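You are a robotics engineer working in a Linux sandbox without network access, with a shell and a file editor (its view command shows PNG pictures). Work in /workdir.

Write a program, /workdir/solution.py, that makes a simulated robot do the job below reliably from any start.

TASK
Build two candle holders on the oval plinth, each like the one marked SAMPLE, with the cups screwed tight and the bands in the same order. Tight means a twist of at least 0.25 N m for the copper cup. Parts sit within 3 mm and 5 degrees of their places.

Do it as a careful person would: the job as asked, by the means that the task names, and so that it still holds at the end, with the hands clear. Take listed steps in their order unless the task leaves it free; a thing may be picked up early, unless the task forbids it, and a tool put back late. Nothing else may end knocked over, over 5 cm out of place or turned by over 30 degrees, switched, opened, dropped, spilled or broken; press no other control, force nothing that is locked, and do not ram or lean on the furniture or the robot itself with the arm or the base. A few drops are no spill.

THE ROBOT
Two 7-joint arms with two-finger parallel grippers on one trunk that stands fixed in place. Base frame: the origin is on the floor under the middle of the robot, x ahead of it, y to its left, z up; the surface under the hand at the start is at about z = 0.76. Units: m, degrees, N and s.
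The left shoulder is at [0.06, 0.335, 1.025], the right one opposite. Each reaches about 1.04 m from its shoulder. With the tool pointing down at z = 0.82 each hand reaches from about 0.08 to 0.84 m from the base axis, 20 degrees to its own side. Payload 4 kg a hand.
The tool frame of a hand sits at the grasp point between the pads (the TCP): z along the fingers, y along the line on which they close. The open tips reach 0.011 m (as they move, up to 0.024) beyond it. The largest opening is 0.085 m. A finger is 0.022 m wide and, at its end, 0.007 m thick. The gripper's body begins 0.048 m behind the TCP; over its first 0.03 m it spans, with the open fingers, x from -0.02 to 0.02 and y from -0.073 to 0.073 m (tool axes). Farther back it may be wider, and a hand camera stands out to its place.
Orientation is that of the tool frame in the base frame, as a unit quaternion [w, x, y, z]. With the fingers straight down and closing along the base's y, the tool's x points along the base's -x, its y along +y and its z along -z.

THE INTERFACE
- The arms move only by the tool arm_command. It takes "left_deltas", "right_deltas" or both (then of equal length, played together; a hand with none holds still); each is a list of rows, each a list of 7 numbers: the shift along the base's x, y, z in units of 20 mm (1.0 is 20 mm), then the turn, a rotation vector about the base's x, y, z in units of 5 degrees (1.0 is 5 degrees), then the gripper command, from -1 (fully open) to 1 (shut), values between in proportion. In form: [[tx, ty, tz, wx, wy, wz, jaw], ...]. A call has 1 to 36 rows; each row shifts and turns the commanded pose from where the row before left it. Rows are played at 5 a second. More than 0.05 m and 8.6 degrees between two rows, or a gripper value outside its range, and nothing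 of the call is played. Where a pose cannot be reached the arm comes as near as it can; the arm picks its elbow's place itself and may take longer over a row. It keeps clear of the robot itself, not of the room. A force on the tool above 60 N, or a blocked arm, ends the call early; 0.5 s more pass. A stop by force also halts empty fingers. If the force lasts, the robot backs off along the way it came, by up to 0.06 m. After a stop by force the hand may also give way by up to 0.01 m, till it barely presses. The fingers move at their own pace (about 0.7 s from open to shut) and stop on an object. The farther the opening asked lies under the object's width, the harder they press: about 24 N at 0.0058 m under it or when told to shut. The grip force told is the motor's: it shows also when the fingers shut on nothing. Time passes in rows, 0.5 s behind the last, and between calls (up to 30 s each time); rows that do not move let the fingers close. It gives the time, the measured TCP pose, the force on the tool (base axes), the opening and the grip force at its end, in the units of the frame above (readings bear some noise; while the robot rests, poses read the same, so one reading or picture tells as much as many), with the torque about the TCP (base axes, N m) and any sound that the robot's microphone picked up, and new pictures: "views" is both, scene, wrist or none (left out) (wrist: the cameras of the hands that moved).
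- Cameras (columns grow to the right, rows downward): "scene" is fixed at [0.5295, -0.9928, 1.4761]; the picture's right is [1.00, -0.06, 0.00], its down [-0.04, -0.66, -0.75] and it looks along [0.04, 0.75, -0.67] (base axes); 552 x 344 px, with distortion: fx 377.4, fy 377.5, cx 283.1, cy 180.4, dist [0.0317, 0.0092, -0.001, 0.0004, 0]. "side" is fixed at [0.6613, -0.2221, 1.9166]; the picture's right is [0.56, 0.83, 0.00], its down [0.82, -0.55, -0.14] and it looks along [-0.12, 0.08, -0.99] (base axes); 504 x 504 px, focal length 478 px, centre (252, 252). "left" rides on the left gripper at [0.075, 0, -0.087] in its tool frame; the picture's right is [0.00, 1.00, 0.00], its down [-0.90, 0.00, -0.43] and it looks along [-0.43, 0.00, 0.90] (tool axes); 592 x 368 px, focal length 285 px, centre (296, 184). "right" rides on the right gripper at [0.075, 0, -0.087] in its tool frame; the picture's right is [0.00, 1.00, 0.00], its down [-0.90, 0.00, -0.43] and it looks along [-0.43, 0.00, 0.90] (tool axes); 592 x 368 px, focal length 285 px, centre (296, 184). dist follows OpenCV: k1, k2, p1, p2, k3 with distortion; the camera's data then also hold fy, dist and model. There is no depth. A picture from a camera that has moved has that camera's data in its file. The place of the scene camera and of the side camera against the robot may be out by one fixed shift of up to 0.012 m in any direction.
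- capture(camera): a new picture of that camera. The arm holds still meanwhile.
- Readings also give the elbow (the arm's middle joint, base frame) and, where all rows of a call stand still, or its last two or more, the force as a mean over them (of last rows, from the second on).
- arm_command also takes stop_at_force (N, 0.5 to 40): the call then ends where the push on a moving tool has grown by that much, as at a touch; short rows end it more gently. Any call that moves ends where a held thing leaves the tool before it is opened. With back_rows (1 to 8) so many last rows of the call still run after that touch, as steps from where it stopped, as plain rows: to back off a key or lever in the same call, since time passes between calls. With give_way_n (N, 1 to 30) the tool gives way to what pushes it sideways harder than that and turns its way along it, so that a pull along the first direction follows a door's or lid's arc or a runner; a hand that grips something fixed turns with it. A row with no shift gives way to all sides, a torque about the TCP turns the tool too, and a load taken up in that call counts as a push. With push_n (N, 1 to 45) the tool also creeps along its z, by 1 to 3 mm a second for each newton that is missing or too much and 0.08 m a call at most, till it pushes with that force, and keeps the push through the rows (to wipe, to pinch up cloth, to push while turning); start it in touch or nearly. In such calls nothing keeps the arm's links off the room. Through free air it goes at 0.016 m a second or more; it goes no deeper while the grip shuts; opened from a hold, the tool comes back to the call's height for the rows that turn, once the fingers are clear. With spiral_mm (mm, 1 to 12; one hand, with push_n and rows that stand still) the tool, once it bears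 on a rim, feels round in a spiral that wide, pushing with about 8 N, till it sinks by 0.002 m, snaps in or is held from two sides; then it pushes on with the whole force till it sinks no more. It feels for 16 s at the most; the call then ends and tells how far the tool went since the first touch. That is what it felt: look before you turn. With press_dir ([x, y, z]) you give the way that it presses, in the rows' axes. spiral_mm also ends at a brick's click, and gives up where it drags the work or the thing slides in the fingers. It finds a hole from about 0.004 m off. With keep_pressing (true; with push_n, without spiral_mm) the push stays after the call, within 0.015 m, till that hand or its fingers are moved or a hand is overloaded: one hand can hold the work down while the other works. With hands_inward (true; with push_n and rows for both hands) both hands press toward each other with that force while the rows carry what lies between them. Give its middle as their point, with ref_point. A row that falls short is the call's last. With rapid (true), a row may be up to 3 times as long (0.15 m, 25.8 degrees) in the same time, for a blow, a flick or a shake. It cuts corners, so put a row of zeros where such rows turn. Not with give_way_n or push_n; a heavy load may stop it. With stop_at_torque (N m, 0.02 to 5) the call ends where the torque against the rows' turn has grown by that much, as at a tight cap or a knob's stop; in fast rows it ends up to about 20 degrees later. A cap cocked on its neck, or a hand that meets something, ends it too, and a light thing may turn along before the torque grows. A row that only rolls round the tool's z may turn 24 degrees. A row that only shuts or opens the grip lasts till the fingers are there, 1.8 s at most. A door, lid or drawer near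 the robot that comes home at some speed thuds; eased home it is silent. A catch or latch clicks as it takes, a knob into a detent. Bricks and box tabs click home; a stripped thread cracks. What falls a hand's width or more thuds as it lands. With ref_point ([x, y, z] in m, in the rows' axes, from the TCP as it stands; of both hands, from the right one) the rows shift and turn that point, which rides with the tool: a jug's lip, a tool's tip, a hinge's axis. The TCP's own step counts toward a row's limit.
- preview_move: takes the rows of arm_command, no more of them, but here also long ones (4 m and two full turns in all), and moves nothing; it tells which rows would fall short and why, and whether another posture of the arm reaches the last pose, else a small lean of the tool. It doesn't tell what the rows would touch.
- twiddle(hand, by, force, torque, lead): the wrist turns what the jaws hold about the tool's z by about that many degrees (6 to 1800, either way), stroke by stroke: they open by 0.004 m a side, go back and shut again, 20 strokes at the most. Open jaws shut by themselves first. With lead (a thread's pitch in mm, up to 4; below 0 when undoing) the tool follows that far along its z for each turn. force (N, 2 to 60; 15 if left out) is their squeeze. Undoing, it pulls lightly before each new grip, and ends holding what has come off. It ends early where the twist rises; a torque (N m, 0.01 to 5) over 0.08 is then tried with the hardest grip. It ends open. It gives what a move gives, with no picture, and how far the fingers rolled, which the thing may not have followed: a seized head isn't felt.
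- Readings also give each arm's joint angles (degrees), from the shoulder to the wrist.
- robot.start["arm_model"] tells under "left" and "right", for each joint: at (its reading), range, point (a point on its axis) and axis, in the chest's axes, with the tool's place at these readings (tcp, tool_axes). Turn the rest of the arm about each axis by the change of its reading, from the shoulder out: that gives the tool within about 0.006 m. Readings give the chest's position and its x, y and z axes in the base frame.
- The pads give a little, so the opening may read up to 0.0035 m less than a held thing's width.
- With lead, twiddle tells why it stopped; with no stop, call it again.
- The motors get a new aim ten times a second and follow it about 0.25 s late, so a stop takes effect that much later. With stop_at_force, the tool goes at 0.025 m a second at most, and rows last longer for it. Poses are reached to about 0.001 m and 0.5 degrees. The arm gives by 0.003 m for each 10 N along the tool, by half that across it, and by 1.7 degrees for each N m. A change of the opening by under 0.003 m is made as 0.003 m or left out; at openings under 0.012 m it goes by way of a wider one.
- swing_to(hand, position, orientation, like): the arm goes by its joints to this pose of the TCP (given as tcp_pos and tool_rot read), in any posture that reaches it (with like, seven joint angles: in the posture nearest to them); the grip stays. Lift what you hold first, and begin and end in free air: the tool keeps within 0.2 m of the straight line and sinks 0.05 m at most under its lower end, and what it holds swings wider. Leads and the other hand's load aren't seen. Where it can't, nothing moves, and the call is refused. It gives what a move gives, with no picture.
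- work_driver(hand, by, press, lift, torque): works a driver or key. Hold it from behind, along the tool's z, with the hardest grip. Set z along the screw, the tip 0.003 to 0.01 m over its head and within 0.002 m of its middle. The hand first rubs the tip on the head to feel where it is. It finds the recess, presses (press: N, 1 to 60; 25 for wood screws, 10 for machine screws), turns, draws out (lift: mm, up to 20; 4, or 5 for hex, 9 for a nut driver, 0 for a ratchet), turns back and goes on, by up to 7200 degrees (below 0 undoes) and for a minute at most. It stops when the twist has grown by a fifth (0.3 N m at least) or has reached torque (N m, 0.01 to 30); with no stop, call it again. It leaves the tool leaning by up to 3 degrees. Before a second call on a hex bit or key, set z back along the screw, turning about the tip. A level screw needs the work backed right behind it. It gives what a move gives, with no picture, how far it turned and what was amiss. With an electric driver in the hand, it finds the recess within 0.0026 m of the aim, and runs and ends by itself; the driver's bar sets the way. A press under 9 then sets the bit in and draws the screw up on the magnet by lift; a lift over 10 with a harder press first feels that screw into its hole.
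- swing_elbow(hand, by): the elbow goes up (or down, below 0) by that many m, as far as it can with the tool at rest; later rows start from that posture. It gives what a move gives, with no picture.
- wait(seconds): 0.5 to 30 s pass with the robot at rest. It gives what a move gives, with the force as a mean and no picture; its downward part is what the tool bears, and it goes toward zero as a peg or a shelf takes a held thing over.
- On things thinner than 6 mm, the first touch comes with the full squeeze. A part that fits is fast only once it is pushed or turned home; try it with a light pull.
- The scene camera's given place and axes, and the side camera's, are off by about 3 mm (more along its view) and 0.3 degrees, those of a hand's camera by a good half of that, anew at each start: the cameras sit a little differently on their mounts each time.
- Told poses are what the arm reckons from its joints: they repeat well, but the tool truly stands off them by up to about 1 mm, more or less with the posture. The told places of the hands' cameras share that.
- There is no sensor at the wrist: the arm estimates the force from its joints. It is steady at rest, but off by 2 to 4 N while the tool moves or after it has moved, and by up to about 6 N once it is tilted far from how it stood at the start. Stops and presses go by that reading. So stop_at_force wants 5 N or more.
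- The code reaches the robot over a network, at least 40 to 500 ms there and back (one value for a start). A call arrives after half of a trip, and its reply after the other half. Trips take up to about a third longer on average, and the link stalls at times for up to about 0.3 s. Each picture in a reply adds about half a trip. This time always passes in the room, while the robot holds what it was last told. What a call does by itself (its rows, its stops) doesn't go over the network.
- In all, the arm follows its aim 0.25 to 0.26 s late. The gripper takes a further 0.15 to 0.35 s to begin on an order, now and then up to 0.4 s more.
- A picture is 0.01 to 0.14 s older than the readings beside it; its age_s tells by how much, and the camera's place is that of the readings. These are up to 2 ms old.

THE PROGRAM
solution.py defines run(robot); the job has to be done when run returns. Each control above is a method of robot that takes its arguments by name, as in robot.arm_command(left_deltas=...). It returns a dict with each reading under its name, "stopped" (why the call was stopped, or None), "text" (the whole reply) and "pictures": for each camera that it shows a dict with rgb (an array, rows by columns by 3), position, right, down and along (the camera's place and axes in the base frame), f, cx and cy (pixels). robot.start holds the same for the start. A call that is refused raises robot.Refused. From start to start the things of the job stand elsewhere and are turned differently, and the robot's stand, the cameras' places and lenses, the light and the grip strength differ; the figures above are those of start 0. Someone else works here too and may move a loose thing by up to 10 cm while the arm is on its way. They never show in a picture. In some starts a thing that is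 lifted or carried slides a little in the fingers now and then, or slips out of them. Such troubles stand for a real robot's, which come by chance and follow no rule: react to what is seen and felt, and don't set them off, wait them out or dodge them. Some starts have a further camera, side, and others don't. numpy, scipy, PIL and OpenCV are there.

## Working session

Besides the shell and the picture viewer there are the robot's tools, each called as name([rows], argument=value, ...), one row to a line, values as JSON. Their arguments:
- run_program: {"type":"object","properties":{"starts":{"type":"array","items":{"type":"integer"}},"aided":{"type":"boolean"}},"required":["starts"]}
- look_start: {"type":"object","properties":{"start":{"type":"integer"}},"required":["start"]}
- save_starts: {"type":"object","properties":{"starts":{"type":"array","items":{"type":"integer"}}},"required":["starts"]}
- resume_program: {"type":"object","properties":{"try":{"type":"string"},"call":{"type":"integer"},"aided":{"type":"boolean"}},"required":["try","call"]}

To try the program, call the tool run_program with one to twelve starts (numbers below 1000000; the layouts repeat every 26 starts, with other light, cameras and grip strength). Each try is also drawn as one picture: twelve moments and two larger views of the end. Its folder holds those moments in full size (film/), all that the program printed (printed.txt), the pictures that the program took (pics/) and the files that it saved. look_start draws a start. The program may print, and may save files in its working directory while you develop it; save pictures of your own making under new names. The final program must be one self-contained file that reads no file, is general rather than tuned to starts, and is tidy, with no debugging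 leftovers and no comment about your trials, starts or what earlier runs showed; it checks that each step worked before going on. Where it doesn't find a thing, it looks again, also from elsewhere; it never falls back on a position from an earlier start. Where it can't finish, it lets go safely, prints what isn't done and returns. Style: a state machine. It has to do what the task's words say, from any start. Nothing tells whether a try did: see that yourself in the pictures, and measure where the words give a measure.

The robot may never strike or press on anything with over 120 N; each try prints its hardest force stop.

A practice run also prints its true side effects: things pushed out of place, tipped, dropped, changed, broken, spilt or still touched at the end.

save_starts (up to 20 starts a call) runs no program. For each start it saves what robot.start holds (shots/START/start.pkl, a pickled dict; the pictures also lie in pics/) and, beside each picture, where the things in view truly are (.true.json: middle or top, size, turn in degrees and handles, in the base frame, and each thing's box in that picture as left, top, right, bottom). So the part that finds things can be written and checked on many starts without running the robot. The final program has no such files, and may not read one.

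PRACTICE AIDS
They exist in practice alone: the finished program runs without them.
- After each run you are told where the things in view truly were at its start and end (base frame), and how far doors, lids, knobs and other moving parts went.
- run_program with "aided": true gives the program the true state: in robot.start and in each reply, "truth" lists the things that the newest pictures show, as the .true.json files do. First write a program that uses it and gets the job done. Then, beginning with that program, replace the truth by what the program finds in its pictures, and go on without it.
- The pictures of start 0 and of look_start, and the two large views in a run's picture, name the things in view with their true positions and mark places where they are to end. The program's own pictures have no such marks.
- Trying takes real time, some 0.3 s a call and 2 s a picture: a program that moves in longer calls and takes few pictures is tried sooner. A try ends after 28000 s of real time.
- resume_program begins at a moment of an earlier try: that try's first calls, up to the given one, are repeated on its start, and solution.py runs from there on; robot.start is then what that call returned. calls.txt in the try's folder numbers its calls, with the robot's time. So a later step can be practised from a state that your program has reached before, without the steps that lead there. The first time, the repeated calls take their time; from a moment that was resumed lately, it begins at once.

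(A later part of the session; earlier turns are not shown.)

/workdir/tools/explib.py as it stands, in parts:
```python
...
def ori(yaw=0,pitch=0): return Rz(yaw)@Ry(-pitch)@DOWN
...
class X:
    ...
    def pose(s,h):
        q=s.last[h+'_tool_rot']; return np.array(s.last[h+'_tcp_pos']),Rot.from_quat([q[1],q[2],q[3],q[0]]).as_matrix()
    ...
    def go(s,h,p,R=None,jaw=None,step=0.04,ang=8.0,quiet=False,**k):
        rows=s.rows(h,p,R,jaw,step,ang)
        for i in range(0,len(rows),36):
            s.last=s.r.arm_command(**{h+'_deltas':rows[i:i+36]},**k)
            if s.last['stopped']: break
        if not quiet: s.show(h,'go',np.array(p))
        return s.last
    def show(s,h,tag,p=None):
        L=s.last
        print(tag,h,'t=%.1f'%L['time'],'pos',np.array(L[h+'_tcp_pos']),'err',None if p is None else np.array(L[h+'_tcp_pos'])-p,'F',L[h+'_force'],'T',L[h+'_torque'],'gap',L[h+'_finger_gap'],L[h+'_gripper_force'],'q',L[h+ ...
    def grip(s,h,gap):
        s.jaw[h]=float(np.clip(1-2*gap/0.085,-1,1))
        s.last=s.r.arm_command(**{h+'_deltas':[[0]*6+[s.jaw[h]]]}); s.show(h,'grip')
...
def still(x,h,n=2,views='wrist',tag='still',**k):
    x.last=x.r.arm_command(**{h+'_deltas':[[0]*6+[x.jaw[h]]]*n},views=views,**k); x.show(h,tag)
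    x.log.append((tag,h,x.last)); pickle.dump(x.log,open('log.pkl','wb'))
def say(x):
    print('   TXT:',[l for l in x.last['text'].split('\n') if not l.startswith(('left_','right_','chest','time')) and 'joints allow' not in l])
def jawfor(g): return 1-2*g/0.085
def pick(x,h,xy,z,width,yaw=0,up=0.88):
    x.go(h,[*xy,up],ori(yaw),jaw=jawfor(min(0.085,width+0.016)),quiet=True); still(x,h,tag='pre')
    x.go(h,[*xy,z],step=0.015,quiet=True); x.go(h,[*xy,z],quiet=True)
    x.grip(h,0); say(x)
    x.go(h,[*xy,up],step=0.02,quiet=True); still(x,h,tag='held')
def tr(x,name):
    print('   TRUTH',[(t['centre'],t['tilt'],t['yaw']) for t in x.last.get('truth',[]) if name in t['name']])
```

```bash
cd /workdir; grep -n "preview\|short" runs/007_start0/printed.txt | head -2 | cut -c1-900; head -2 runs/007_start0/printed.txt | cut -c1-900;  cat > tools/layouts.py <<'E'
import json,glob,numpy as np
def layout(s):
    th={}
    for f in sorted(glob.glob(f'/workdir/shots/{s%26}/pics/*.true.json')):
        for t in json.load(open(f))['things']: th[(t['name'],tuple(t['centre']))]=t
    return list(th.values())
E
python3 - <<'E'
exec(open('/workdir/tools/layouts.py').read())
SL=np.array([0.06,0.335]);SR=np.array([0.06,-0.335])
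allp=[]
for s in range(26):
    L=layout(s); p=[t for t in L if 'plinth' in t['name']][0]
    c=np.array(p['centre'][:2]); a=np.radians(p['yaw']); d=np.array([np.cos(a),np.sin(a)])*0.055
    o=''
    for r in sorted([c+d,c-d],key=lambda r:r[1]): o+=' rod %.3f %6.3f L %.3f R %.3f |'%(*r,np.linalg.norm(r-SL),np.linalg.norm(r-SR))
    P=np.array([t['centre'][:2] for t in L if t is not p]); allp.append(P)
    D=np.linalg.norm(P[:,None]-P[None],axis=2)+np.eye(len(P))
    print(s,o,'far part %.3f'%np.max(np.minimum(np.linalg.norm(P-SL,axis=1),np.linalg.norm(P-SR,axis=1))),'mind %.3f'%D.min())
P=np.vstack(allp); print(P.min(0),P.max(0))
E
```

```text
1:{'stopped': None, 'text': 'left hand would fall short: row 1, 2 (row 1: joint 7 at its end (1 is at the shoulder); short by 0.015 m and 4.0 degrees; another posture of the arm reaches the last pose)', 'left hand would fall short': 'row 1, 2 (row 1: joint 7 at its end (1 is at the shoulder); short by 0.015 m and 4.0 degrees; another posture of the arm reaches the last pose)', 'truth': [{'name': 'oval plinth', 'centre': [0.658, -0.176, 0.794], 'size': [0.198, 0.086, 0.067], 'yaw': 89.0, 'tilt': 0, 'foot_top_z': [0.76, 0.827]}, {'name': 'domed foot', 'centre': [0.6, 0.228, 0.77], 'size': [0.057, 0.057, 0.02], 'yaw': -3.0, 'tilt': 0, 'foot_top_z': [0.76, 0.78]}, {'name': 'crystal bead', 'centre': [0.692, -0.021, 0.771], 'size': [0.036, 0.034, 0.022], 'yaw': -7.0, 'tilt': 0, 'foot_top_z': [0.76, 0.782]}, {'name': 'silver rhinestone band', 'centre': [0.515, 0.26, 0.769], 'size': [0.059, 0.05
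11:   TXT: ['left hand out of reach, approached as far as the arm can: row 3 (row 3: joint 4 at its end (1 is at the shoulder); short by 0.01 m and 0.0 degrees)']
{'stopped': None, 'text': 'left hand would fall short: row 1, 2 (row 1: joint 7 at its end (1 is at the shoulder); short by 0.015 m and 4.0 degrees; another posture of the arm reaches the last pose)', 'left hand would fall short': 'row 1, 2 (row 1: joint 7 at its end (1 is at the shoulder); short by 0.015 m and 4.0 degrees; another posture of the arm reaches the last pose)', 'truth': [{'name': 'oval plinth', 'centre': [0.658, -0.176, 0.794], 'size': [0.198, 0.086, 0.067], 'yaw': 89.0, 'tilt': 0, 'foot_top_z': [0.76, 0.827]}, {'name': 'domed foot', 'centre': [0.6, 0.228, 0.77], 'size': [0.057, 0.057, 0.02], 'yaw': -3.0, 'tilt': 0, 'foot_top_z': [0.76, 0.78]}, {'name': 'crystal bead', 'centre': [0.692, -0.021, 0.771], 'size': [0.036, 0.034, 0.022], 'yaw': -7.0, 'tilt': 0, 'foot_top_z': [0.76, 0.782]}, {'name': 'silver rhinestone band', 'centre': [0.515, 0.26, 0.769], 'size': [0.059, 0.059,
{'stopped': None, 'text': 'every row is in reach', 'every row is in reach': '', 'truth': [{'name': 'oval plinth', 'centre': [0.658, -0.176, 0.794], 'size': [0.198, 0.086, 0.067], 'yaw': 89.0, 'tilt': 0, 'foot_top_z': [0.76, 0.827]}, {'name': 'domed foot', 'centre': [0.6, 0.228, 0.77], 'size': [0.057, 0.057, 0.02], 'yaw': -3.0, 'tilt': 0, 'foot_top_z': [0.76, 0.78]}, {'name': 'crystal bead', 'centre': [0.692, -0.021, 0.771], 'size': [0.036, 0.034, 0.022], 'yaw': -7.0, 'tilt': 0, 'foot_top_z': [0.76, 0.782]}, {'name': 'silver rhinestone band', 'centre': [0.515, 0.26, 0.769], 'size': [0.059, 0.059, 0.018], 'yaw': 67.0, 'tilt': 0, 'foot_top_z': [0.76, 0.778]}, {'name': 'black rhinestone band', 'centre': [0.522, -0.204, 0.769], 'size':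 [0.059, 0.059, 0.018], 'yaw': 113.0, 'tilt': 0, 'foot_top_z': [0.76, 0.778]}, {'name': 'pink rhinestone band', 'centre': [0.531, 0.025, 0.769], 'size': [0.059,
0  rod 0.658 -0.231 L 0.823 R 0.607 | rod 0.658 -0.121 L 0.752 R 0.635 | far part 0.706 mind 0.084
1  rod 0.640 -0.150 L 0.756 R 0.609 | rod 0.640 -0.040 L 0.691 R 0.651 | far part 0.685 mind 0.082
2  rod 0.730 -0.192 L 0.852 R 0.685 | rod 0.732 -0.082 L 0.791 R 0.718 | far part 0.732 mind 0.076
3  rod 0.590 -0.100 L 0.686 R 0.580 | rod 0.590  0.010 L 0.622 R 0.632 | far part 0.630 mind 0.075
4  rod 0.636  0.032 L 0.651 R 0.683 | rod 0.746  0.034 L 0.749 R 0.779 | far part 0.756 mind 0.081
5  rod 0.532 -0.150 L 0.677 R 0.507 | rod 0.574 -0.048 L 0.641 R 0.588 | far part 0.689 mind 0.084
6  rod 0.690 -0.150 L 0.795 R 0.657 | rod 0.690 -0.040 L 0.733 R 0.696 | far part 0.736 mind 0.077
7  rod 0.676 -0.196 L 0.813 R 0.632 | rod 0.678 -0.086 L 0.748 R 0.666 | far part 0.671 mind 0.089
8  rod 0.583  0.038 L 0.602 R 0.643 | rod 0.597  0.148 L 0.568 R 0.722 | far part 0.672 mind 0.072
9  rod 0.663 -0.113 L 0.752 R 0.643 | rod 0.679 -0.005 L 0.706 R 0.701 | far part 0.687 mind 0.083
10  rod 0.711 -0.184 L 0.833 R 0.669 | rod 0.691 -0.076 L 0.753 R 0.682 | far part 0.716 mind 0.071
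11  rod 0.681 -0.014 L 0.712 R 0.699 | rod 0.571 -0.012 L 0.618 R 0.605 | far part 0.715 mind 0.073
12  rod 0.652 -0.099 L 0.735 R 0.638 | rod 0.670  0.009 L 0.691 R 0.700 | far part 0.654 mind 0.077
13  rod 0.617 -0.114 L 0.715 R 0.599 | rod 0.611 -0.004 L 0.647 R 0.643 | far part 0.608 mind 0.077
14  rod 0.596 -0.115 L 0.700 R 0.579 | rod 0.600 -0.005 L 0.638 R 0.633 | far part 0.622 mind 0.068
15  rod 0.713 -0.199 L 0.844 R 0.667 | rod 0.721 -0.089 L 0.785 R 0.705 | far part 0.745 mind 0.086
16  rod 0.684 -0.205 L 0.825 R 0.637 | rod 0.680 -0.095 L 0.755 R 0.665 | far part 0.764 mind 0.077
17  rod 0.720 -0.198 L 0.848 R 0.674 | rod 0.720 -0.088 L 0.784 R 0.705 | far part 0.739 mind 0.063
18  rod 0.695 -0.117 L 0.779 R 0.672 | rod 0.703 -0.007 L 0.728 R 0.722 | far part 0.703 mind 0.079
19  rod 0.725 -0.085 L 0.787 R 0.711 | rod 0.733  0.025 L 0.741 R 0.763 | far part 0.725 mind 0.073
20  rod 0.640 -0.100 L 0.725 R 0.626 | rod 0.640  0.010 L 0.665 R 0.675 | far part 0.713 mind 0.088
21  rod 0.608 -0.170 L 0.745 R 0.572 | rod 0.612 -0.060 L 0.679 R 0.617 | far part 0.634 mind 0.072
22  rod 0.690 -0.150 L 0.795 R 0.657 | rod 0.690 -0.040 L 0.733 R 0.696 | far part 0.730 mind 0.076
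23  rod 0.660 -0.100 L 0.741 R 0.645 | rod 0.670  0.010 L 0.691 R 0.701 | far part 0.659 mind 0.072
24  rod 0.640 -0.100 L 0.725 R 0.626 | rod 0.640  0.010 L 0.665 R 0.675 | far part 0.674 mind 0.077
25  rod 0.572 -0.242 L 0.771 R 0.520 | rod 0.570 -0.132 L 0.692 R 0.549 | far part 0.669 mind 0.071
[ 0.414 -0.603] [0.786 0.479]
```

```bash
cd /workdir
cat > exp4.py <<'E'
def run(robot):
    x=X(robot); h='left'
    rod=[0.658,-0.121]; spot=[0.56,-0.087]
    pick(x,h,[0.695,0.118],0.85,0.048,yaw=60,up=0.93)
    x.go(h,[*spot,0.93],quiet=True); x.go(h,[*spot,0.86],quiet=True); x.go(h,[*spot,0.84],step=0.01,stop_at_force=6); x.grip(h,0.07)
    x.go(h,[*spot,0.96],quiet=True); x.go(h,[0.5,0.3,1.0],ori(60),jaw=-1,quiet=True)
    h='right'
    pick(x,h,spot,0.85,0.048,yaw=-60,up=0.94)
    x.go(h,[*rod,0.94],quiet=True); x.go(h,[*rod,0.925]); still(x,h)
    x.go(h,[*rod,0.90],step=0.01,stop_at_force=6); say(x)
    still(x,h,views='both'); tr(x,'cup')
    for k in range(3):
        x.last=robot.twiddle(hand=h,by=720,force=15,lead=1.0,torque=0.4); x.show(h,'twiddle'); say(x)
        still(x,h,views='both'); tr(x,'cup'); tr(x,'plinth')
E
sed -i "s/    L=s.last$/&/; s/'err',None if p is None else np.array(L\[h+'_tcp_pos'\])-p/'' if p is None else np.round((np.array(L[h+'_tcp_pos'])-p)*1000,1)/; s/L\['stopped'\] or ''/(L['stopped'] or '')[:60]/" tools/explib.py
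cat tools/explib.py exp4.py > solution.py
```

```text
(no output)
```

resume_program(try="006_start0", call=31, aided=true)

```text
start 0: the program ran to its end; ended at 266 s after 31 calls; force stops 0; side effects: mirror was pushed out of place; ch cup a is still touched; picture: runs/008_start0/film.png
truly, at the start (base frame, m): oval plinth middle [0.658, -0.176, 0.794], turned 90.0 degrees; domed foot middle [0.6, 0.228, 0.77], turned -3.0 degrees; crystal bead middle [0.692, -0.021, 0.771], turned -7.0 degrees; silver rhinestone band middle [0.515, 0.26, 0.769], turned 67.0 degrees; black rhinestone band middle [0.522, -0.204, 0.769], turned 113.0 degrees; pink rhinestone band middle [0.531, 0.025, 0.769], turned 43.0 degrees; silver rhinestone band middle [0.596, 0.138, 0.769], turned -122.0 degrees; pink flameless candle middle [0.614, 0.039, 0.788], turned -99.0 degrees; domed foot middle [0.567, -0.345, 0.77], turned -148.0 degrees; crystal bead middle [0.568, -0.087, 0.771], turned -71.0 degrees; silver rhinestone band middle [0.71, -0.591, 0.769], turned -47.0 degrees; black rhinestone band middle [0.581, -0.463, 0.769], turned 122.0 degrees; pink rhinestone band middle [0.661, -0.343, 0.769], turned -109.0 degrees; silver rhinestone band middle [0.474, -0.485, 0.769], turned -144.0 degrees; pink flameless candle middle [0.567, -0.603, 0.788], turned -50.0 degrees; copper cup middle [0.695, 0.118, 0.816], turned -68.0 degrees
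truly, at the end (base frame, m): oval plinth middle [0.711, -0.098, 0.794], turned -153.0 degrees; domed foot middle [0.6, 0.228, 0.77], turned -3.0 degrees; crystal bead middle [0.802, -0.026, 0.771], turned -162.0 degrees; silver rhinestone band middle [0.515, 0.26, 0.769], turned 67.0 degrees; black rhinestone band middle [0.488, -0.19, 0.769], turned 147.0 degrees; pink rhinestone band middle [0.531, 0.025, 0.769], turned 43.0 degrees; silver rhinestone band middle [0.596, 0.138, 0.769], turned -122.0 degrees; pink flameless candle middle [0.615, 0.041, 0.788], turned -94.0 degrees; domed foot middle [0.661, -0.122, 0.786], turned -31.0 degrees; silver rhinestone band middle [0.71, -0.591, 0.769], turned -47.0 degrees; black rhinestone band middle [0.581, -0.463, 0.769], turned 122.0 degrees; pink rhinestone band middle [0.661, -0.343, 0.769], turned -109.0 degrees; silver rhinestone band middle [0.474, -0.485, 0.769], turned -144.0 degrees; pink flameless candle middle [0.567, -0.603, 0.788], turned -50.0 degrees; copper cup middle [0.66, -0.123, 0.874], turned 22.0 degrees; copper cup middle [0.704, -0.47, 0.787], turned 128.0 degrees
9401]  F [0.4, -1.9, -1.9] T [0.3, 0.12, 0.06] gap 0.0484 23.7 q [7.7, 43.1, -36.2, 70.6, 24.9, 73.8, 76.7]  
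go right t=79.9 pos [ 0.6587 -0.1218  0.9249] [ 0.7 -0.8 -0.1] F [-0.9, -0.1, -1.2] T [-0.09, -0.04, -0.08] gap 0.0484 23.9 q [7.3, 54.3, -33.6, 49.2, 27.0, 82.4, 87.6]  
still right t=80.9 pos [ 0.6584 -0.1215  0.9251]  F [-0.9, 0.0, -1.1] T [-0.1, -0.04, -0.09] gap 0.0484 23.6 q [7.3, 54.3, -33.6, 49.3, 27.0, 82.4, 87.6]  
go right t=82.5 pos [ 0.6584 -0.1208  0.9115] [ 0.4  0.2 11.5] F [-0.8, -0.1, 1.4] T [0.08, 0.16, 0.09] gap 0.0484 23.7 q [6.6, 55.2, -35.2, 50.8, 28.8, 80.8, 86.4] stopped in row 3 (right hand): the force on the tool changed 
   TXT: ["stopped in row 3 (right hand): the force on the tool changed by as much as was asked; the commanded pose now lies on the row's line, as far along as the tool got"]
still right t=83.5 pos [ 0.6584 -0.1208  0.9115]  F [-0.7, -0.3, 1.2] T [0.08, 0.16, 0.08] gap 0.0484 24.1 q [6.6, 55.2, -35.2, 50.8, 28.7, 80.8, 86.4]  
   TRUTH [([0.658, -0.121, 0.878], 0, -68.0)]
twiddle right t=134.7 pos [ 0.6579 -0.1191  0.9095]  F [0.7, 0.2, 2.4] T [-0.23, 0.26, -0.06] gap 0.0733 0.0 q [22.5, 51.5, 8.9, 51.1, -7.5, 78.4, -75.2]  
   TXT: ['fingers rolled: 720.0', 'strokes: 5']
still right t=136.8 pos [ 0.6579 -0.1191  0.9095]  F [0.6, 0.0, 2.2] T [-0.21, 0.23, -0.06] gap 0.0484 23.9 q [22.5, 51.5, 8.9, 51.1, -7.5, 78.4, -75.2]  
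   TRUTH [([0.659, -0.12, 0.876], 0, -68.0), ([0.704, -0.47, 0.787], 93, 128.0)]
   TRUTH [([0.658, -0.176, 0.794], 0, 89.0)]
twiddle right t=199.2 pos [ 0.6578 -0.1195  0.9061]  F [0.4, 0.0, 0.0] T [-0.08, 0.15, 0.09] gap 0.0733 0.0 q [23.5, 50.9, 11.3, 53.2, -9.7, 76.3, -74.8]  
   TXT: ['fingers rolled: 720.0', 'strokes: 6']
still right t=201.3 pos [ 0.6578 -0.1196  0.9062]  F [0.6, 0.2, -0.2] T [-0.08, 0.18, 0.08] gap 0.0484 23.6 q [23.5, 50.9, 11.3, 53.2, -9.7, 76.3, -74.8]  
   TRUTH [([0.658, -0.12, 0.874], 0, -69.0), ([0.704, -0.47, 0.787], 93, 128.0)]
   TRUTH [([0.658, -0.176, 0.794], 0, 89.0)]
twiddle right t=263.7 pos [ 0.6602 -0.1221  0.9074]  F [1.1, -0.4, 0.8] T [0.23, 0.48, -0.09] gap 0.0725 0.1 q [30.9, 53.1, 32.2, 52.7, -26.6, 80.0, -166.2]  
   TXT: ['fingers rolled: 630.0', 'strokes: 5']
still right t=265.8 pos [ 0.6601 -0.1219  0.9074]  F [0.8, -0.6, 0.6] T [0.26, 0.4, -0.15] gap 0.0488 23.6 q [31.0, 53.1, 32.3, 52.8, -26.6, 80.0, -166.3]  
   TRUTH [([0.66, -0.123, 0.874], 0, 22.0), ([0.704, -0.47, 0.787], 93, 128.0)]
   TRUTH [([0.711, -0.098, 0.794], 0, -153.0)]
```

```bash
cd /workdir
tail -9 runs/008_start0/calls.txt
cat > exp5.py <<'E'
def run(robot):
    x=X(robot); h='right'
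    x.grip(h,0.07)
    x.go(h,x.pose(h)[0],ori(-100)); x.grip(h,0)
    still(x,h,3,views='both')
    still(x,h,5,views='none',push_n=20); say(x)
    for k in range(24):
        x.last=robot.arm_command(right_deltas=[[0,0,0,0,0,-0.5,1]]*2+[[0]*6+[1]]*2,push_n=20,keep_pressing=True)
        L=x.last; R=x.pose(h)[1]
        print(k,'yaw %.1f'%np.degrees(np.arctan2(-R[1,0],-R[0,0])),L['right_tcp_pos'],L['right_force'],L['right_torque'],L['stopped'],[(t['name'][:3],t['yaw']) for t in L['truth'] if ('cup' in t['name'] and t['tilt']<9) or 'plinth' in t['name']],[l for l in L['text'].split('\n') if not l.startswith(('left_','right_','chest','time')) and 'joints allow' not in l])
E
cat tools/explib.py exp5.py > solution.py
```

```text
54 80.9 s arm_command
55 82.5 s arm_command
56 83.5 s arm_command
57 134.7 s twiddle
58 136.8 s arm_command
59 199.2 s twiddle
60 201.3 s arm_command
61 263.7 s twiddle
62 265.8 s arm_command
```

resume_program(try="008_start0", call=60, aided=true)

```text
start 0: the program ran to its end; ended at 246 s after 29 calls; force stops 0; side effects: ch cup a is still touched; picture: runs/009_start0/film.png
truly, at the start (base frame, m): oval plinth middle [0.658, -0.176, 0.794], turned 90.0 degrees; domed foot middle [0.6, 0.228, 0.77], turned -3.0 degrees; crystal bead middle [0.692, -0.021, 0.771], turned -7.0 degrees; silver rhinestone band middle [0.515, 0.26, 0.769], turned 67.0 degrees; black rhinestone band middle [0.522, -0.204, 0.769], turned 113.0 degrees; pink rhinestone band middle [0.531, 0.025, 0.769], turned 43.0 degrees; silver rhinestone band middle [0.596, 0.138, 0.769], turned -122.0 degrees; pink flameless candle middle [0.614, 0.039, 0.788], turned -99.0 degrees; domed foot middle [0.567, -0.345, 0.77], turned -148.0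 degrees; crystal bead middle [0.568, -0.087, 0.771], turned -71.0 degrees; silver rhinestone band middle [0.71, -0.591, 0.769], turned -47.0 degrees; black rhinestone band middle [0.581, -0.463, 0.769], turned 122.0 degrees; pink rhinestone band middle [0.661, -0.343, 0.769], turned -109.0 degrees; silver rhinestone band middle [0.474, -0.485, 0.769], turned -144.0 degrees; pink flameless candle middle [0.567, -0.603, 0.788], turned -50.0 degrees; copper cup middle [0.695, 0.118, 0.816], turned -68.0 degrees
truly, at the end (base frame, m): oval plinth middle [0.626, -0.161, 0.794], turned 50.0 degrees; domed foot middle [0.6, 0.228, 0.77], turned -3.0 degrees; crystal bead middle [0.692, -0.021, 0.771], turned -7.0 degrees; silver rhinestone band middle [0.515, 0.26, 0.769], turned 67.0 degrees; black rhinestone band middle [0.518, -0.202, 0.769], turned 117.0 degrees; pink rhinestone band middle [0.531, 0.025, 0.769], turned 43.0 degrees; silver rhinestone band middle [0.596, 0.138, 0.769], turned -122.0 degrees; pink flameless candle middle [0.614, 0.039, 0.788], turned -99.0 degrees; domed foot middle [0.662, -0.119, 0.786], turned 173.0 degrees; crystal bead middle [0.661, -0.118, 0.807], turned -110.0 degrees; silver rhinestone band middle [0.71, -0.591, 0.769], turned -47.0 degrees; black rhinestone band middle [0.581, -0.463, 0.769], turned 122.0 degrees; pink rhinestone band middle [0.661, -0.343, 0.769], turned -109.0 degrees; silver rhinestone band middle [0.474, -0.485, 0.769], turned -144.0 degrees; pink flameless candle middle [0.567, -0.603, 0.788], turned -50.0 degrees; copper cup middle [0.662, -0.118, 0.874], turned -156.0 degrees
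', 89.0), ('cop', -77.0)] []
3 yaw -119.4 [0.6583, -0.1186, 0.9012] [-2.8, -0.4, 19.0] [-0.13, 0.35, 0.45] None [('ova', 89.0), ('cop', -81.0)] []
4 yaw -123.9 [0.6587, -0.1184, 0.9001] [-5.2, -1.9, 18.8] [-0.09, -0.07, 0.33] None [('ova', 89.0), ('cop', -84.0)] []
5 yaw -129.3 [0.6591, -0.1184, 0.8992] [-4.8, -2.7, 20.6] [-0.06, 0.22, 0.03] None [('ova', 89.0), ('cop', -88.0)] []
6 yaw -134.2 [0.6591, -0.1184, 0.8992] [-3.6, -2.9, 18.1] [0.83, 0.22, 0.21] None [('ova', 89.0), ('cop', -93.0)] []
7 yaw -139.1 [0.6591, -0.1186, 0.8988] [-3.4, -2.8, 18.3] [0.59, 0.3, 0.54] None [('ova', 89.0), ('cop', -96.0)] []
8 yaw -143.9 [0.6588, -0.1186, 0.8984] [-2.8, -2.8, 19.6] [0.4, 0.24, 0.05] None [('ova', 89.0), ('cop', -98.0)] []
9 yaw -148.7 [0.6586, -0.1173, 0.8985] [-1.3, -0.7, 19.8] [0.16, 0.25, 0.53] None [('ova', 86.0), ('cop', -102.0)] []
10 yaw -153.8 [0.6587, -0.116, 0.8987] [-4.2, -1.3, 19.5] [1.03, 0.08, -0.02] None [('ova', 84.0), ('cop', -106.0)] []
11 yaw -158.6 [0.659, -0.116, 0.8987] [-2.6, 1.3, 19.1] [0.05, 0.19, 0.72] None [('ova', 84.0), ('cop', -109.0)] []
12 yaw -163.6 [0.6587, -0.1161, 0.8988] [-4.5, 1.1, 19.0] [-0.12, -0.08, 0.58] None [('ova', 83.0), ('cop', -110.0)] []
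13 yaw -168.5 [0.6592, -0.1155, 0.8984] [-5.9, 1.2, 20.5] [0.01, -0.32, 0.66] None [('ova', 82.0), ('cop', -112.0)] []
14 yaw -172.9 [0.6597, -0.1144, 0.8983] [-2.3, 1.5, 19.7] [0.05, -0.24, 0.88] None [('ova', 80.0), ('cop', -116.0)] []
15 yaw -177.8 [0.6599, -0.1134, 0.8983] [-0.6, 3.2, 21.4] [0.13, 0.05, 0.88] None [('ova', 77.0), ('cop', -121.0)] []
16 yaw 177.1 [0.6602, -0.1136, 0.8983] [0.1, 1.4, 19.4] [-0.05, -0.08, 0.74] None [('ova', 77.0), ('cop', -125.0)] []
17 yaw 171.9 [0.6609, -0.1158, 0.8984] [1.2, 1.8, 20.5] [-0.28, 0.26, 0.92] None [('ova', 73.0), ('cop', -130.0)] []
18 yaw 167.1 [0.6602, -0.1162, 0.8984] [-0.5, 0.5, 21.3] [-0.48, 0.23, 0.92] None [('ova', 69.0), ('cop', -134.0)] []
19 yaw 162.3 [0.6604, -0.1156, 0.8987] [-0.4, 3.0, 20.6] [-0.62, 0.09, 1.09] None [('ova', 65.0), ('cop', -139.0)] []
20 yaw 156.8 [0.6604, -0.116, 0.8987] [3.4, 2.7, 19.2] [-0.39, 0.47, 0.76] None [('ova', 60.0), ('cop', -144.0)] []
21 yaw 152.0 [0.6603, -0.1156, 0.8988] [-0.5, 1.2, 19.9] [-0.23, 0.25, 0.85] None [('ova', 56.0), ('cop', -148.0)] []
22 yaw 147.1 [0.6608, -0.1164, 0.8987] [1.3, 0.9, 21.7] [-0.58, 0.45, 0.74] None [('ova', 54.0), ('cop', -152.0)] []
23 yaw 142.1 [0.6611, -0.1172, 0.8989] [2.7, 2.5, 21.4] [-0.6, 0.72, 0.98] None [('ova', 50.0), ('cop', -156.0)] []
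```

```bash
cd /workdir; head -8 runs/009_start0/printed.txt | cut -c1-200
cat > exp5.py <<'E'
def rep(x,tag):
    L=x.last; R=x.pose('right')[1]
    print(tag,'t%.0f'%L['time'],'yaw %.1f'%np.degrees(np.arctan2(-R[1,0],-R[0,0])),L['right_tcp_pos'],L['right_force'],L['right_torque'],[(t['name'][:3],t['yaw'],t['centre'][2],t['tilt']) for t in L['truth'] if ('cup' in t['name'] and t['tilt']<19) or 'plinth' in t['name']],[l[:90] for l in L['text'].split('\n') if not l.startswith(('left_','right_','chest','time')) and 'joints allow' not in l])
def run(robot):
    x=X(robot); h='right'; x.jaw[h]=1
    rod=np.array([0.658,-0.1208])
    t0=time.time()
    for k in range(9):
        n=14 if k==0 else 18
        x.last=robot.arm_command(right_deltas=[[0,0,0,0,0,-12/5,1]]*n,push_n=8,stop_at_torque=0.25); rep(x,'stroke')
        if x.last['stopped']:
            still(x,h,4,views='none')
            x.last=robot.arm_command(right_deltas=[[0,0,0,0,0,-1.5/5,1]]*30,push_n=15,stop_at_torque=0.25); rep(x,'tight')
            x.last=robot.wait(seconds=1); rep(x,'wait')
            break
        x.last=robot.arm_command(right_deltas=[[0]*6+[jawfor(0.062)]]); x.jaw[h]=jawfor(0.062)
        x.go(h,[*rod,0.911],quiet=True)
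        x.last=robot.arm_command(right_deltas=[[0,0,0,0,0,18/5,x.jaw[h]]]*(n*12//18))
        x.go(h,[*rod,0.911],quiet=True)
        x.jaw[h]=1; x.last=robot.arm_command(right_deltas=[[0]*6+[1]]); rep(x,'regrip')
    print(time.time()-t0)
E
cat tools/explib.py exp5.py > solution.py
```

```text
grip right t=202.6 pos [ 0.6576 -0.1196  0.9061]  F [0.3, 0.2, -0.2] T [-0.09, 0.15, 0.09] gap 0.0698 0.0 q [23.5, 50.9, 11.3, 53.2, -9.7, 76.3, -74.8]  
go right t=206.8 pos [ 0.6575 -0.1194  0.9063] [-0.1  0.2  0.2] F [-0.1, -0.6, 3.1] T [0.04, 0.04, -0.09] gap 0.0698 0.0 q [12.7, 52.4, -17.7, 51.9, 14.7, 77.3, 53.3]  
grip right t=208.7 pos [ 0.6577 -0.1193  0.9066]  F [-0.2, -0.7, 3.4] T [0.01, 0.01, -0.09] gap 0.0488 23.2 q [12.7, 52.4, -17.7, 51.9, 14.6, 77.3, 53.3]  
still right t=209.9 pos [ 0.6577 -0.1193  0.9066]  F [-0.1, -0.7, 3.3] T [0.01, 0.03, -0.08] gap 0.0488 23.7 q [12.7, 52.4, -17.7, 51.9, 14.6, 77.3, 53.3]  
still right t=211.7 pos [ 0.6578 -0.1193  0.9065]  F [-5.1, -3.0, 20.4] T [-0.02, 0.28, -0.13] gap 0.0488 23.5 q [12.6, 52.4, -17.7, 52.1, 14.6, 77.0, 53.3]  
   TXT: []
0 yaw -104.5 [0.6579, -0.1193, 0.9062] [-4.4, -3.0, 19.2] [-0.01, 0.38, 0.26] None [('ova', 89.0), ('cop', -73.0)] []
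1 yaw -109.7 [0.6583, -0.119, 0.9047] [-4.7, -3.6, 19.0] [0.27, 0.19, 0.21] None [('ova', 89.0), ('cop', -77.0)] []
```

resume_program(try="008_start0", call=56, aided=true)

```text
start 0: the program ran to its end; ended at 155 s after 28 calls; force stops 0; side effects: ch cup a is still touched; picture: runs/010_start0/film.png
truly, at the start (base frame, m): oval plinth middle [0.658, -0.176, 0.794], turned 90.0 degrees; domed foot middle [0.6, 0.228, 0.77], turned -3.0 degrees; crystal bead middle [0.692, -0.021, 0.771], turned -7.0 degrees; silver rhinestone band middle [0.515, 0.26, 0.769], turned 67.0 degrees; black rhinestone band middle [0.522, -0.204, 0.769], turned 113.0 degrees; pink rhinestone band middle [0.531, 0.025, 0.769], turned 43.0 degrees; silver rhinestone band middle [0.596, 0.138, 0.769], turned -122.0 degrees; pink flameless candle middle [0.614, 0.039, 0.788], turned -99.0 degrees; domed foot middle [0.567, -0.345, 0.77], turned -148.0 degrees; crystal bead middle [0.568, -0.087, 0.771], turned -71.0 degrees; silver rhinestone band middle [0.71, -0.591, 0.769], turned -47.0 degrees; black rhinestone band middle [0.581, -0.463, 0.769], turned 122.0 degrees; pink rhinestone band middle [0.661, -0.343, 0.769], turned -109.0 degrees; silver rhinestone band middle [0.474, -0.485, 0.769], turned -144.0 degrees; pink flameless candle middle [0.567, -0.603, 0.788], turned -50.0 degrees; copper cup middle [0.695, 0.118, 0.816], turned -68.0 degrees
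truly, at the end (base frame, m): oval plinth middle [0.658, -0.176, 0.794], turned 89.0 degrees; domed foot middle [0.6, 0.228, 0.77], turned -3.0 degrees; crystal bead middle [0.692, -0.021, 0.771], turned -7.0 degrees; silver rhinestone band middle [0.515, 0.26, 0.769], turned 67.0 degrees; black rhinestone band middle [0.522, -0.204, 0.769], turned 113.0 degrees; pink rhinestone band middle [0.531, 0.025, 0.769], turned 43.0 degrees; silver rhinestone band middle [0.596, 0.138, 0.769], turned -122.0 degrees; pink flameless candle middle [0.614, 0.039, 0.788], turned -99.0 degrees; domed foot middle [0.659, -0.121, 0.786], turned -148.0 degrees; crystal bead middle [0.659, -0.121, 0.807], turned -71.0 degrees; silver rhinestone band middle [0.71, -0.591, 0.769], turned -47.0 degrees; black rhinestone band middle [0.581, -0.463, 0.769], turned 122.0 degrees; pink rhinestone band middle [0.661, -0.343, 0.769], turned -109.0 degrees; silver rhinestone band middle [0.474, -0.485, 0.769], turned -144.0 degrees; pink flameless candle middle [0.567, -0.603, 0.788], turned -50.0 degrees; copper cup middle [0.659, -0.12, 0.876], turned 140.0 degrees
stroke t89 yaw 132.4 [0.6574, -0.119, 0.911] [0.2, 1.2, 7.2] [0.0, 0.64, -0.02] [('ova', 89.0, 0.794, 0), ('cop', 124.0, 0.878, 0)] []
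regrip t97 yaw -66.0 [0.6582, -0.12, 0.9111] [0.7, -1.1, 0.3] [0.31, 0.16, -0.05] [('ova', 89.0, 0.794, 0), ('cop', 124.0, 0.878, 0)] []
stroke t105 yaw 78.3 [0.6579, -0.1197, 0.9102] [-0.8, -0.7, 8.6] [0.17, 0.45, -0.02] [('ova', 89.0, 0.794, 0), ('cop', -92.0, 0.877, 0)] []
regrip t114 yaw -66.0 [0.658, -0.1198, 0.9106] [2.6, 3.1, -1.0] [-0.2, 0.36, -0.02] [('ova', 89.0, 0.794, 0), ('cop', -92.0, 0.877, 0)] []
stroke t122 yaw 78.1 [0.6579, -0.1202, 0.9098] [-0.2, -0.3, 6.4] [0.01, 0.39, 0.0] [('ova', 89.0, 0.794, 0), ('cop', 53.0, 0.877, 0)] []
regrip t131 yaw -65.9 [0.6584, -0.1207, 0.9121] [1.2, -0.5, 1.1] [0.12, 0.35, 0.03] [('ova', 89.0, 0.794, 0), ('cop', 53.0, 0.877, 0)] []
stroke t138 yaw 78.1 [0.6583, -0.1193, 0.9115] [-1.0, 1.2, 9.0] [0.05, 0.41, 0.08] [('ova', 89.0, 0.794, 0), ('cop', -163.0, 0.876, 0)] []
regrip t147 yaw -65.9 [0.6584, -0.1203, 0.9111] [2.2, 0.0, 0.6] [0.03, 0.19, -0.15] [('ova', 89.0, 0.794, 0), ('cop', -163.0, 0.876, 0)] []
stroke t150 yaw -115.2 [0.6581, -0.1203, 0.9109] [1.3, 0.3, -0.5] [0.08, 0.29, -0.01] [('ova', 89.0, 0.794, 0), ('cop', 147.0, 0.876, 0)] ['stopped in row 5 (right hand): the torque grew by the amount asked; the commanded pose is ']
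still right t=151.3 pos [ 0.6581 -0.1203  0.9109]  F [0.8, 0.2, -0.5] T [0.03, 0.28, 0.01] gap 0.0484 23.8 q [1.1, 60.3, -55.3, 50.9, 45.6, 85.5, 23.9]  
tight t154 yaw -122.0 [0.658, -0.1203, 0.9106] [-0.1, -0.6, 0.5] [0.0, 0.34, 0.16] [('ova', 89.0, 0.794, 0), ('cop', 140.0, 0.876, 0)] ['stopped in row 6 (right hand): the torque grew by the amount asked; the commanded pose is ']
wait t155 yaw -122.0 [0.658, -0.1203, 0.9107] [-0.2, -0.7, 0.4] [0.03, 0.3, 0.15] [('ova', 89.0, 0.794, 0), ('cop', 140.0, 0.876, 0)] []
165.61705946922302
```

```bash
cd /workdir
cat > exp5.py <<'E'
def rep(x,tag):
    L=x.last; R=x.pose('right')[1]
    print(tag,'t%.0f'%L['time'],'yaw %.1f'%np.degrees(np.arctan2(-R[0,1],R[1,1])),L['right_tcp_pos'],L['right_force'],L['right_torque'],[(t['yaw'],t['centre'][2]) for t in L['truth'] if ('cup' in t['name'] and t['tilt']<19) or 'plinth' in t['name']],[l[:18] for l in L['text'].split('\n') if not l.startswith(('left_','right_','chest','time')) and 'joints allow' not in l])
def run(robot):
    x=X(robot); h='right'; x.jaw[h]=1
    rod=np.array([0.6585,-0.1205]); D=dict(press_dir=[0,0,-1])
    t0=time.time()
    def regrip():
        x.jaw[h]=jawfor(0.062); x.last=robot.arm_command(right_deltas=[[0]*6+[x.jaw[h]]]); rep(x,'open')
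        x.go(h,[*rod,0.909],ori(-120,-20),quiet=True); x.go(h,[*rod,0.909],ori(-120,-20),quiet=True)
        x.jaw[h]=1; x.last=robot.arm_command(right_deltas=[[0]*6+[1]]); rep(x,'regrip')
    x.jaw[h]=jawfor(0.062); x.last=robot.arm_command(right_deltas=[[0]*6+[x.jaw[h]]])
    done=False
    for k in range(9):
        regrip()
        x.last=robot.arm_command(right_deltas=[[0,0,0,0,0,-8/5,1]]*12,push_n=12,stop_at_torque=0.3,**D); rep(x,'stroke')
        if x.last['stopped']:
            for j in range(7):
                x.last=robot.arm_command(right_deltas=[[0,0,0,0,0,-0.5,1]]*2+[[0]*6+[1]]*2,push_n=14,keep_pressing=True,**D); rep(x,'probe')
                if j==1 and x.last['right_torque'][2]<0.3: break
            else: done=True
        if done: break
    regrip()
    for j in range(8):
        x.last=robot.arm_command(right_deltas=[[0,0,0,0,0,0.3,1]]*2+[[0]*6+[1]]*2,push_n=14,keep_pressing=True,**D); rep(x,'undo')
    print(time.time()-t0)
E
cat tools/explib.py exp5.py > solution.py; tail -1 runs/010_start0/calls.txt
```

```text
84 155.4 s wait
```

resume_program(try="010_start0", call=84, aided=true)

```text
start 0: the program ran to its end; ended at 260 s after 57 calls; force stops 0; side effects: ch cup a is still touched; picture: runs/011_start0/film.png
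truly, at the start (base frame, m): oval plinth middle [0.658, -0.176, 0.794], turned 90.0 degrees; domed foot middle [0.6, 0.228, 0.77], turned -3.0 degrees; crystal bead middle [0.692, -0.021, 0.771], turned -7.0 degrees; silver rhinestone band middle [0.515, 0.26, 0.769], turned 67.0 degrees; black rhinestone band middle [0.522, -0.204, 0.769], turned 113.0 degrees; pink rhinestone band middle [0.531, 0.025, 0.769], turned 43.0 degrees; silver rhinestone band middle [0.596, 0.138, 0.769], turned -122.0 degrees; pink flameless candle middle [0.614, 0.039, 0.788], turned -99.0 degrees; domed foot middle [0.567, -0.345, 0.77], turned -148.0 degrees; crystal bead middle [0.568, -0.087, 0.771], turned -71.0 degrees; silver rhinestone band middle [0.71, -0.591, 0.769], turned -47.0 degrees; black rhinestone band middle [0.581, -0.463, 0.769], turned 122.0 degrees; pink rhinestone band middle [0.661, -0.343, 0.769], turned -109.0 degrees; silver rhinestone band middle [0.474, -0.485, 0.769], turned -144.0 degrees; pink flameless candle middle [0.567, -0.603, 0.788], turned -50.0 degrees; copper cup middle [0.695, 0.118, 0.816], turned -68.0 degrees
truly, at the end (base frame, m): oval plinth middle [0.658, -0.176, 0.794], turned 88.0 degrees; domed foot middle [0.6, 0.228, 0.77], turned -3.0 degrees; crystal bead middle [0.692, -0.021, 0.771], turned -7.0 degrees; silver rhinestone band middle [0.515, 0.26, 0.769], turned 67.0 degrees; black rhinestone band middle [0.522, -0.204, 0.769], turned 113.0 degrees; pink rhinestone band middle [0.531, 0.025, 0.769], turned 43.0 degrees; silver rhinestone band middle [0.596, 0.138, 0.769], turned -122.0 degrees; pink flameless candle middle [0.614, 0.039, 0.788], turned -99.0 degrees; domed foot middle [0.66, -0.12, 0.786], turned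 -149.0 degrees; silver rhinestone band middle [0.71, -0.591, 0.769], turned -47.0 degrees; black rhinestone band middle [0.581, -0.463, 0.769], turned 122.0 degrees; pink rhinestone band middle [0.661, -0.343, 0.769], turned -109.0 degrees; silver rhinestone band middle [0.474, -0.485, 0.769], turned -144.0 degrees; pink flameless candle middle [0.567, -0.603, 0.788], turned -50.0 degrees; copper cup middle [0.66, -0.12, 0.874], turned -77.0 degrees; copper cup middle [0.704, -0.47, 0.787], turned 128.0 degrees
 [0.3, 0.42, 0.22] [(89.0, 0.794), (-54.0, 0.874)] []
open t225 yaw 143.8 [0.6586, -0.1192, 0.9076] [1.5, -3.1, 0.4] [0.45, 0.36, 0.18] [(89.0, 0.794), (-54.0, 0.874)] []
regrip t231 yaw -120.0 [0.6584, -0.1207, 0.9092] [-0.9, -1.5, -1.6] [0.18, -0.12, -0.08] [(89.0, 0.794), (-54.0, 0.874)] []
stroke t232 yaw -137.5 [0.6579, -0.1204, 0.909] [0.5, -1.6, 0.4] [0.29, 0.28, 0.04] [(89.0, 0.794), (-71.0, 0.874)] ['stopped in row 3 (']
probe t234 yaw -141.7 [0.658, -0.1202, 0.9089] [-7.0, -4.3, 15.1] [0.27, 0.28, 0.17] [(89.0, 0.794), (-75.0, 0.874)] []
probe t235 yaw -146.7 [0.6582, -0.1198, 0.9086] [-6.7, -4.3, 13.1] [0.18, 0.16, 0.34] [(89.0, 0.794), (-80.0, 0.874)] []
probe t237 yaw -151.7 [0.6583, -0.1194, 0.9081] [-5.5, -3.2, 13.9] [0.21, 0.28, 0.3] [(89.0, 0.794), (-84.0, 0.874)] []
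probe t238 yaw -156.3 [0.6584, -0.1192, 0.9079] [-5.9, -1.7, 14.3] [-0.22, 0.22, 0.31] [(88.0, 0.794), (-88.0, 0.874)] []
probe t239 yaw -161.3 [0.6588, -0.119, 0.9074] [-4.9, -0.5, 14.3] [-0.17, 0.01, 0.48] [(88.0, 0.794), (-91.0, 0.874)] []
probe t241 yaw -166.3 [0.6594, -0.1191, 0.9069] [-0.8, -1.6, 13.1] [0.18, 0.37, 0.73] [(88.0, 0.794), (-94.0, 0.874)] []
probe t242 yaw -171.6 [0.6599, -0.1188, 0.9056] [0.1, -1.6, 11.1] [0.11, 0.43, 0.44] [(88.0, 0.794), (-94.0, 0.874)] []
open t243 yaw -172.2 [0.6584, -0.1205, 0.8956] [-0.5, -1.8, 2.5] [0.13, 0.06, 0.16] [(88.0, 0.794), (-94.0, 0.874)] []
regrip t248 yaw -120.3 [0.6587, -0.1201, 0.9084] [0.5, -2.9, 1.2] [0.31, 0.33, 0.04] [(88.0, 0.794), (-94.0, 0.874)] []
undo t250 yaw -118.0 [0.6591, -0.1198, 0.9081] [-2.4, -4.7, 14.5] [0.26, 0.49, -0.18] [(88.0, 0.794), (-94.0, 0.874)] []
undo t251 yaw -114.8 [0.6594, -0.1195, 0.9076] [-1.6, -2.0, 14.0] [0.15, 0.4, -0.22] [(88.0, 0.794), (-93.0, 0.874)] []
undo t252 yaw -112.3 [0.6594, -0.1194, 0.9073] [-1.5, -0.7, 13.6] [0.16, 0.3, -0.23] [(88.0, 0.794), (-92.0, 0.874)] []
undo t254 yaw -109.1 [0.6594, -0.1194, 0.9071] [-1.7, -1.2, 13.4] [0.24, 0.21, -0.22] [(88.0, 0.794), (-89.0, 0.874)] []
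undo t255 yaw -105.8 [0.6595, -0.1193, 0.9071] [-2.1, -1.5, 13.2] [0.19, -0.06, -0.21] [(88.0, 0.794), (-86.0, 0.874)] []
undo t257 yaw -103.0 [0.6596, -0.1193, 0.9069] [-2.0, -1.2, 14.4] [0.03, 0.07, -0.16] [(88.0, 0.794), (-84.0, 0.874)] []
undo t258 yaw -99.8 [0.6596, -0.1194, 0.9067] [0.4, -1.0, 14.0] [0.17, 0.31, -0.15] [(88.0, 0.794), (-80.0, 0.874)] []
undo t260 yaw -96.6 [0.6596, -0.1193, 0.9067] [0.1, -0.4, 14.8] [0.11, 0.43, -0.18] [(88.0, 0.794), (-77.0, 0.874)] []
254.47999906539917
```

```bash
cd /workdir; head -30 runs/011_start0/printed.txt | cut -c1-150
```

```text
open t157 yaw -122.0 [0.6579, -0.1203, 0.9105] [0.0, -0.8, 0.1] [0.06, 0.31, 0.21] [(89.0, 0.794), (140.0, 0.876)] []
regrip t162 yaw -120.1 [0.6583, -0.12, 0.9091] [-1.1, -1.0, 0.0] [0.08, 0.02, -0.1] [(89.0, 0.794), (140.0, 0.876)] []
stroke t165 yaw 144.1 [0.6584, -0.12, 0.9084] [-2.9, -2.6, 12.3] [0.17, 0.54, -0.08] [(89.0, 0.794), (45.0, 0.876)] []
open t167 yaw 144.0 [0.6583, -0.12, 0.9083] [0.3, -1.7, 0.3] [0.26, 0.31, -0.1] [(89.0, 0.794), (45.0, 0.876)] []
regrip t173 yaw -120.1 [0.6587, -0.1198, 0.9088] [3.7, -1.0, -0.3] [0.35, 0.09, 0.1] [(89.0, 0.794), (45.0, 0.876)] []
stroke t176 yaw 144.0 [0.6585, -0.12, 0.9078] [-2.3, -2.2, 14.1] [0.01, 0.24, 0.1] [(89.0, 0.794), (-51.0, 0.875)] []
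open t178 yaw 144.0 [0.6584, -0.12, 0.9077] [-1.3, -0.8, 1.7] [0.16, 0.06, 0.1] [(89.0, 0.794), (-51.0, 0.876)] []
regrip t184 yaw -120.2 [0.6582, -0.1201, 0.9089] [1.7, -0.5, 2.6] [0.17, 0.34, -0.02] [(89.0, 0.794), (-51.0, 0.876)] []
stroke t187 yaw 173.5 [0.6583, -0.1196, 0.9082] [-0.4, 0.9, 1.4] [-0.16, 0.01, 0.22] [(89.0, 0.794), (-117.0, 0.875)] ['stopped in row 9 (']
probe t188 yaw 168.7 [0.6583, -0.1195, 0.9082] [-4.3, -2.4, 14.2] [0.16, 0.17, 0.31] [(89.0, 0.794), (-122.0, 0.875)] []
probe t190 yaw 163.7 [0.6583, -0.1194, 0.9081] [-5.0, -2.8, 13.4] [0.22, 0.02, 0.28] [(89.0, 0.794), (-127.0, 0.875)] []
open t191 yaw 163.6 [0.6584, -0.1195, 0.8971] [-0.1, -0.9, 0.0] [0.22, 0.08, 0.15] [(89.0, 0.794), (-127.0, 0.875)] []
regrip t196 yaw -120.0 [0.6585, -0.1202, 0.9091] [2.0, -0.1, 2.7] [-0.09, -0.07, 0.0] [(89.0, 0.794), (-127.0, 0.875)] []
stroke t201 yaw 144.1 [0.6583, -0.1193, 0.9086] [-1.7, 0.0, 10.9] [-0.06, 0.15, 0.09] [(89.0, 0.794), (137.0, 0.875)] []
open t203 yaw 144.0 [0.6582, -0.1193, 0.9084] [-0.2, -0.4, 1.5] [0.05, 0.19, 0.08] [(89.0, 0.794), (137.0, 0.875)] []
regrip t209 yaw -120.0 [0.6585, -0.1203, 0.9087] [-0.6, -2.0, 2.0] [0.22, -0.07, -0.06] [(89.0, 0.794), (137.0, 0.875)] []
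stroke t212 yaw 143.8 [0.6583, -0.1192, 0.9076] [-3.7, -2.3, 12.2] [0.24, 0.23, 0.39] [(89.0, 0.794), (42.0, 0.875)] []
open t214 yaw 143.7 [0.6583, -0.1193, 0.9076] [0.6, -1.8, 0.5] [0.24, 0.12, 0.36] [(89.0, 0.794), (42.0, 0.875)] []
regrip t220 yaw -119.9 [0.6584, -0.1202, 0.9087] [-0.6, -1.4, -0.6] [0.26, -0.14, -0.12] [(89.0, 0.794), (42.0, 0.875)] []
stroke t223 yaw 143.9 [0.6587, -0.1192, 0.9076] [-0.8, -3.7, 11.5] [0.3, 0.42, 0.22] [(89.0, 0.794), (-54.0, 0.874)] []
open t225 yaw 143.8 [0.6586, -0.1192, 0.9076] [1.5, -3.1, 0.4] [0.45, 0.36, 0.18] [(89.0, 0.794), (-54.0, 0.874)] []
regrip t231 yaw -120.0 [0.6584, -0.1207, 0.9092] [-0.9, -1.5, -1.6] [0.18, -0.12, -0.08] [(89.0, 0.794), (-54.0, 0.874)] []
stroke t232 yaw -137.5 [0.6579, -0.1204, 0.909] [0.5, -1.6, 0.4] [0.29, 0.28, 0.04] [(89.0, 0.794), (-71.0, 0.874)] ['stopped in row 3 (']
probe t234 yaw -141.7 [0.658, -0.1202, 0.9089] [-7.0, -4.3, 15.1] [0.27, 0.28, 0.17] [(89.0, 0.794), (-75.0, 0.874)] []
probe t235 yaw -146.7 [0.6582, -0.1198, 0.9086] [-6.7, -4.3, 13.1] [0.18, 0.16, 0.34] [(89.0, 0.794), (-80.0, 0.874)] []
probe t237 yaw -151.7 [0.6583, -0.1194, 0.9081] [-5.5, -3.2, 13.9] [0.21, 0.28, 0.3] [(89.0, 0.794), (-84.0, 0.874)] []
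probe t238 yaw -156.3 [0.6584, -0.1192, 0.9079] [-5.9, -1.7, 14.3] [-0.22, 0.22, 0.31] [(88.0, 0.794), (-88.0, 0.874)] []
probe t239 yaw -161.3 [0.6588, -0.119, 0.9074] [-4.9, -0.5, 14.3] [-0.17, 0.01, 0.48] [(88.0, 0.794), (-91.0, 0.874)] []
probe t241 yaw -166.3 [0.6594, -0.1191, 0.9069] [-0.8, -1.6, 13.1] [0.18, 0.37, 0.73] [(88.0, 0.794), (-94.0, 0.874)] []
probe t242 yaw -171.6 [0.6599, -0.1188, 0.9056] [0.1, -1.6, 11.1] [0.11, 0.43, 0.44] [(88.0, 0.794), (-94.0, 0.874)] []
```

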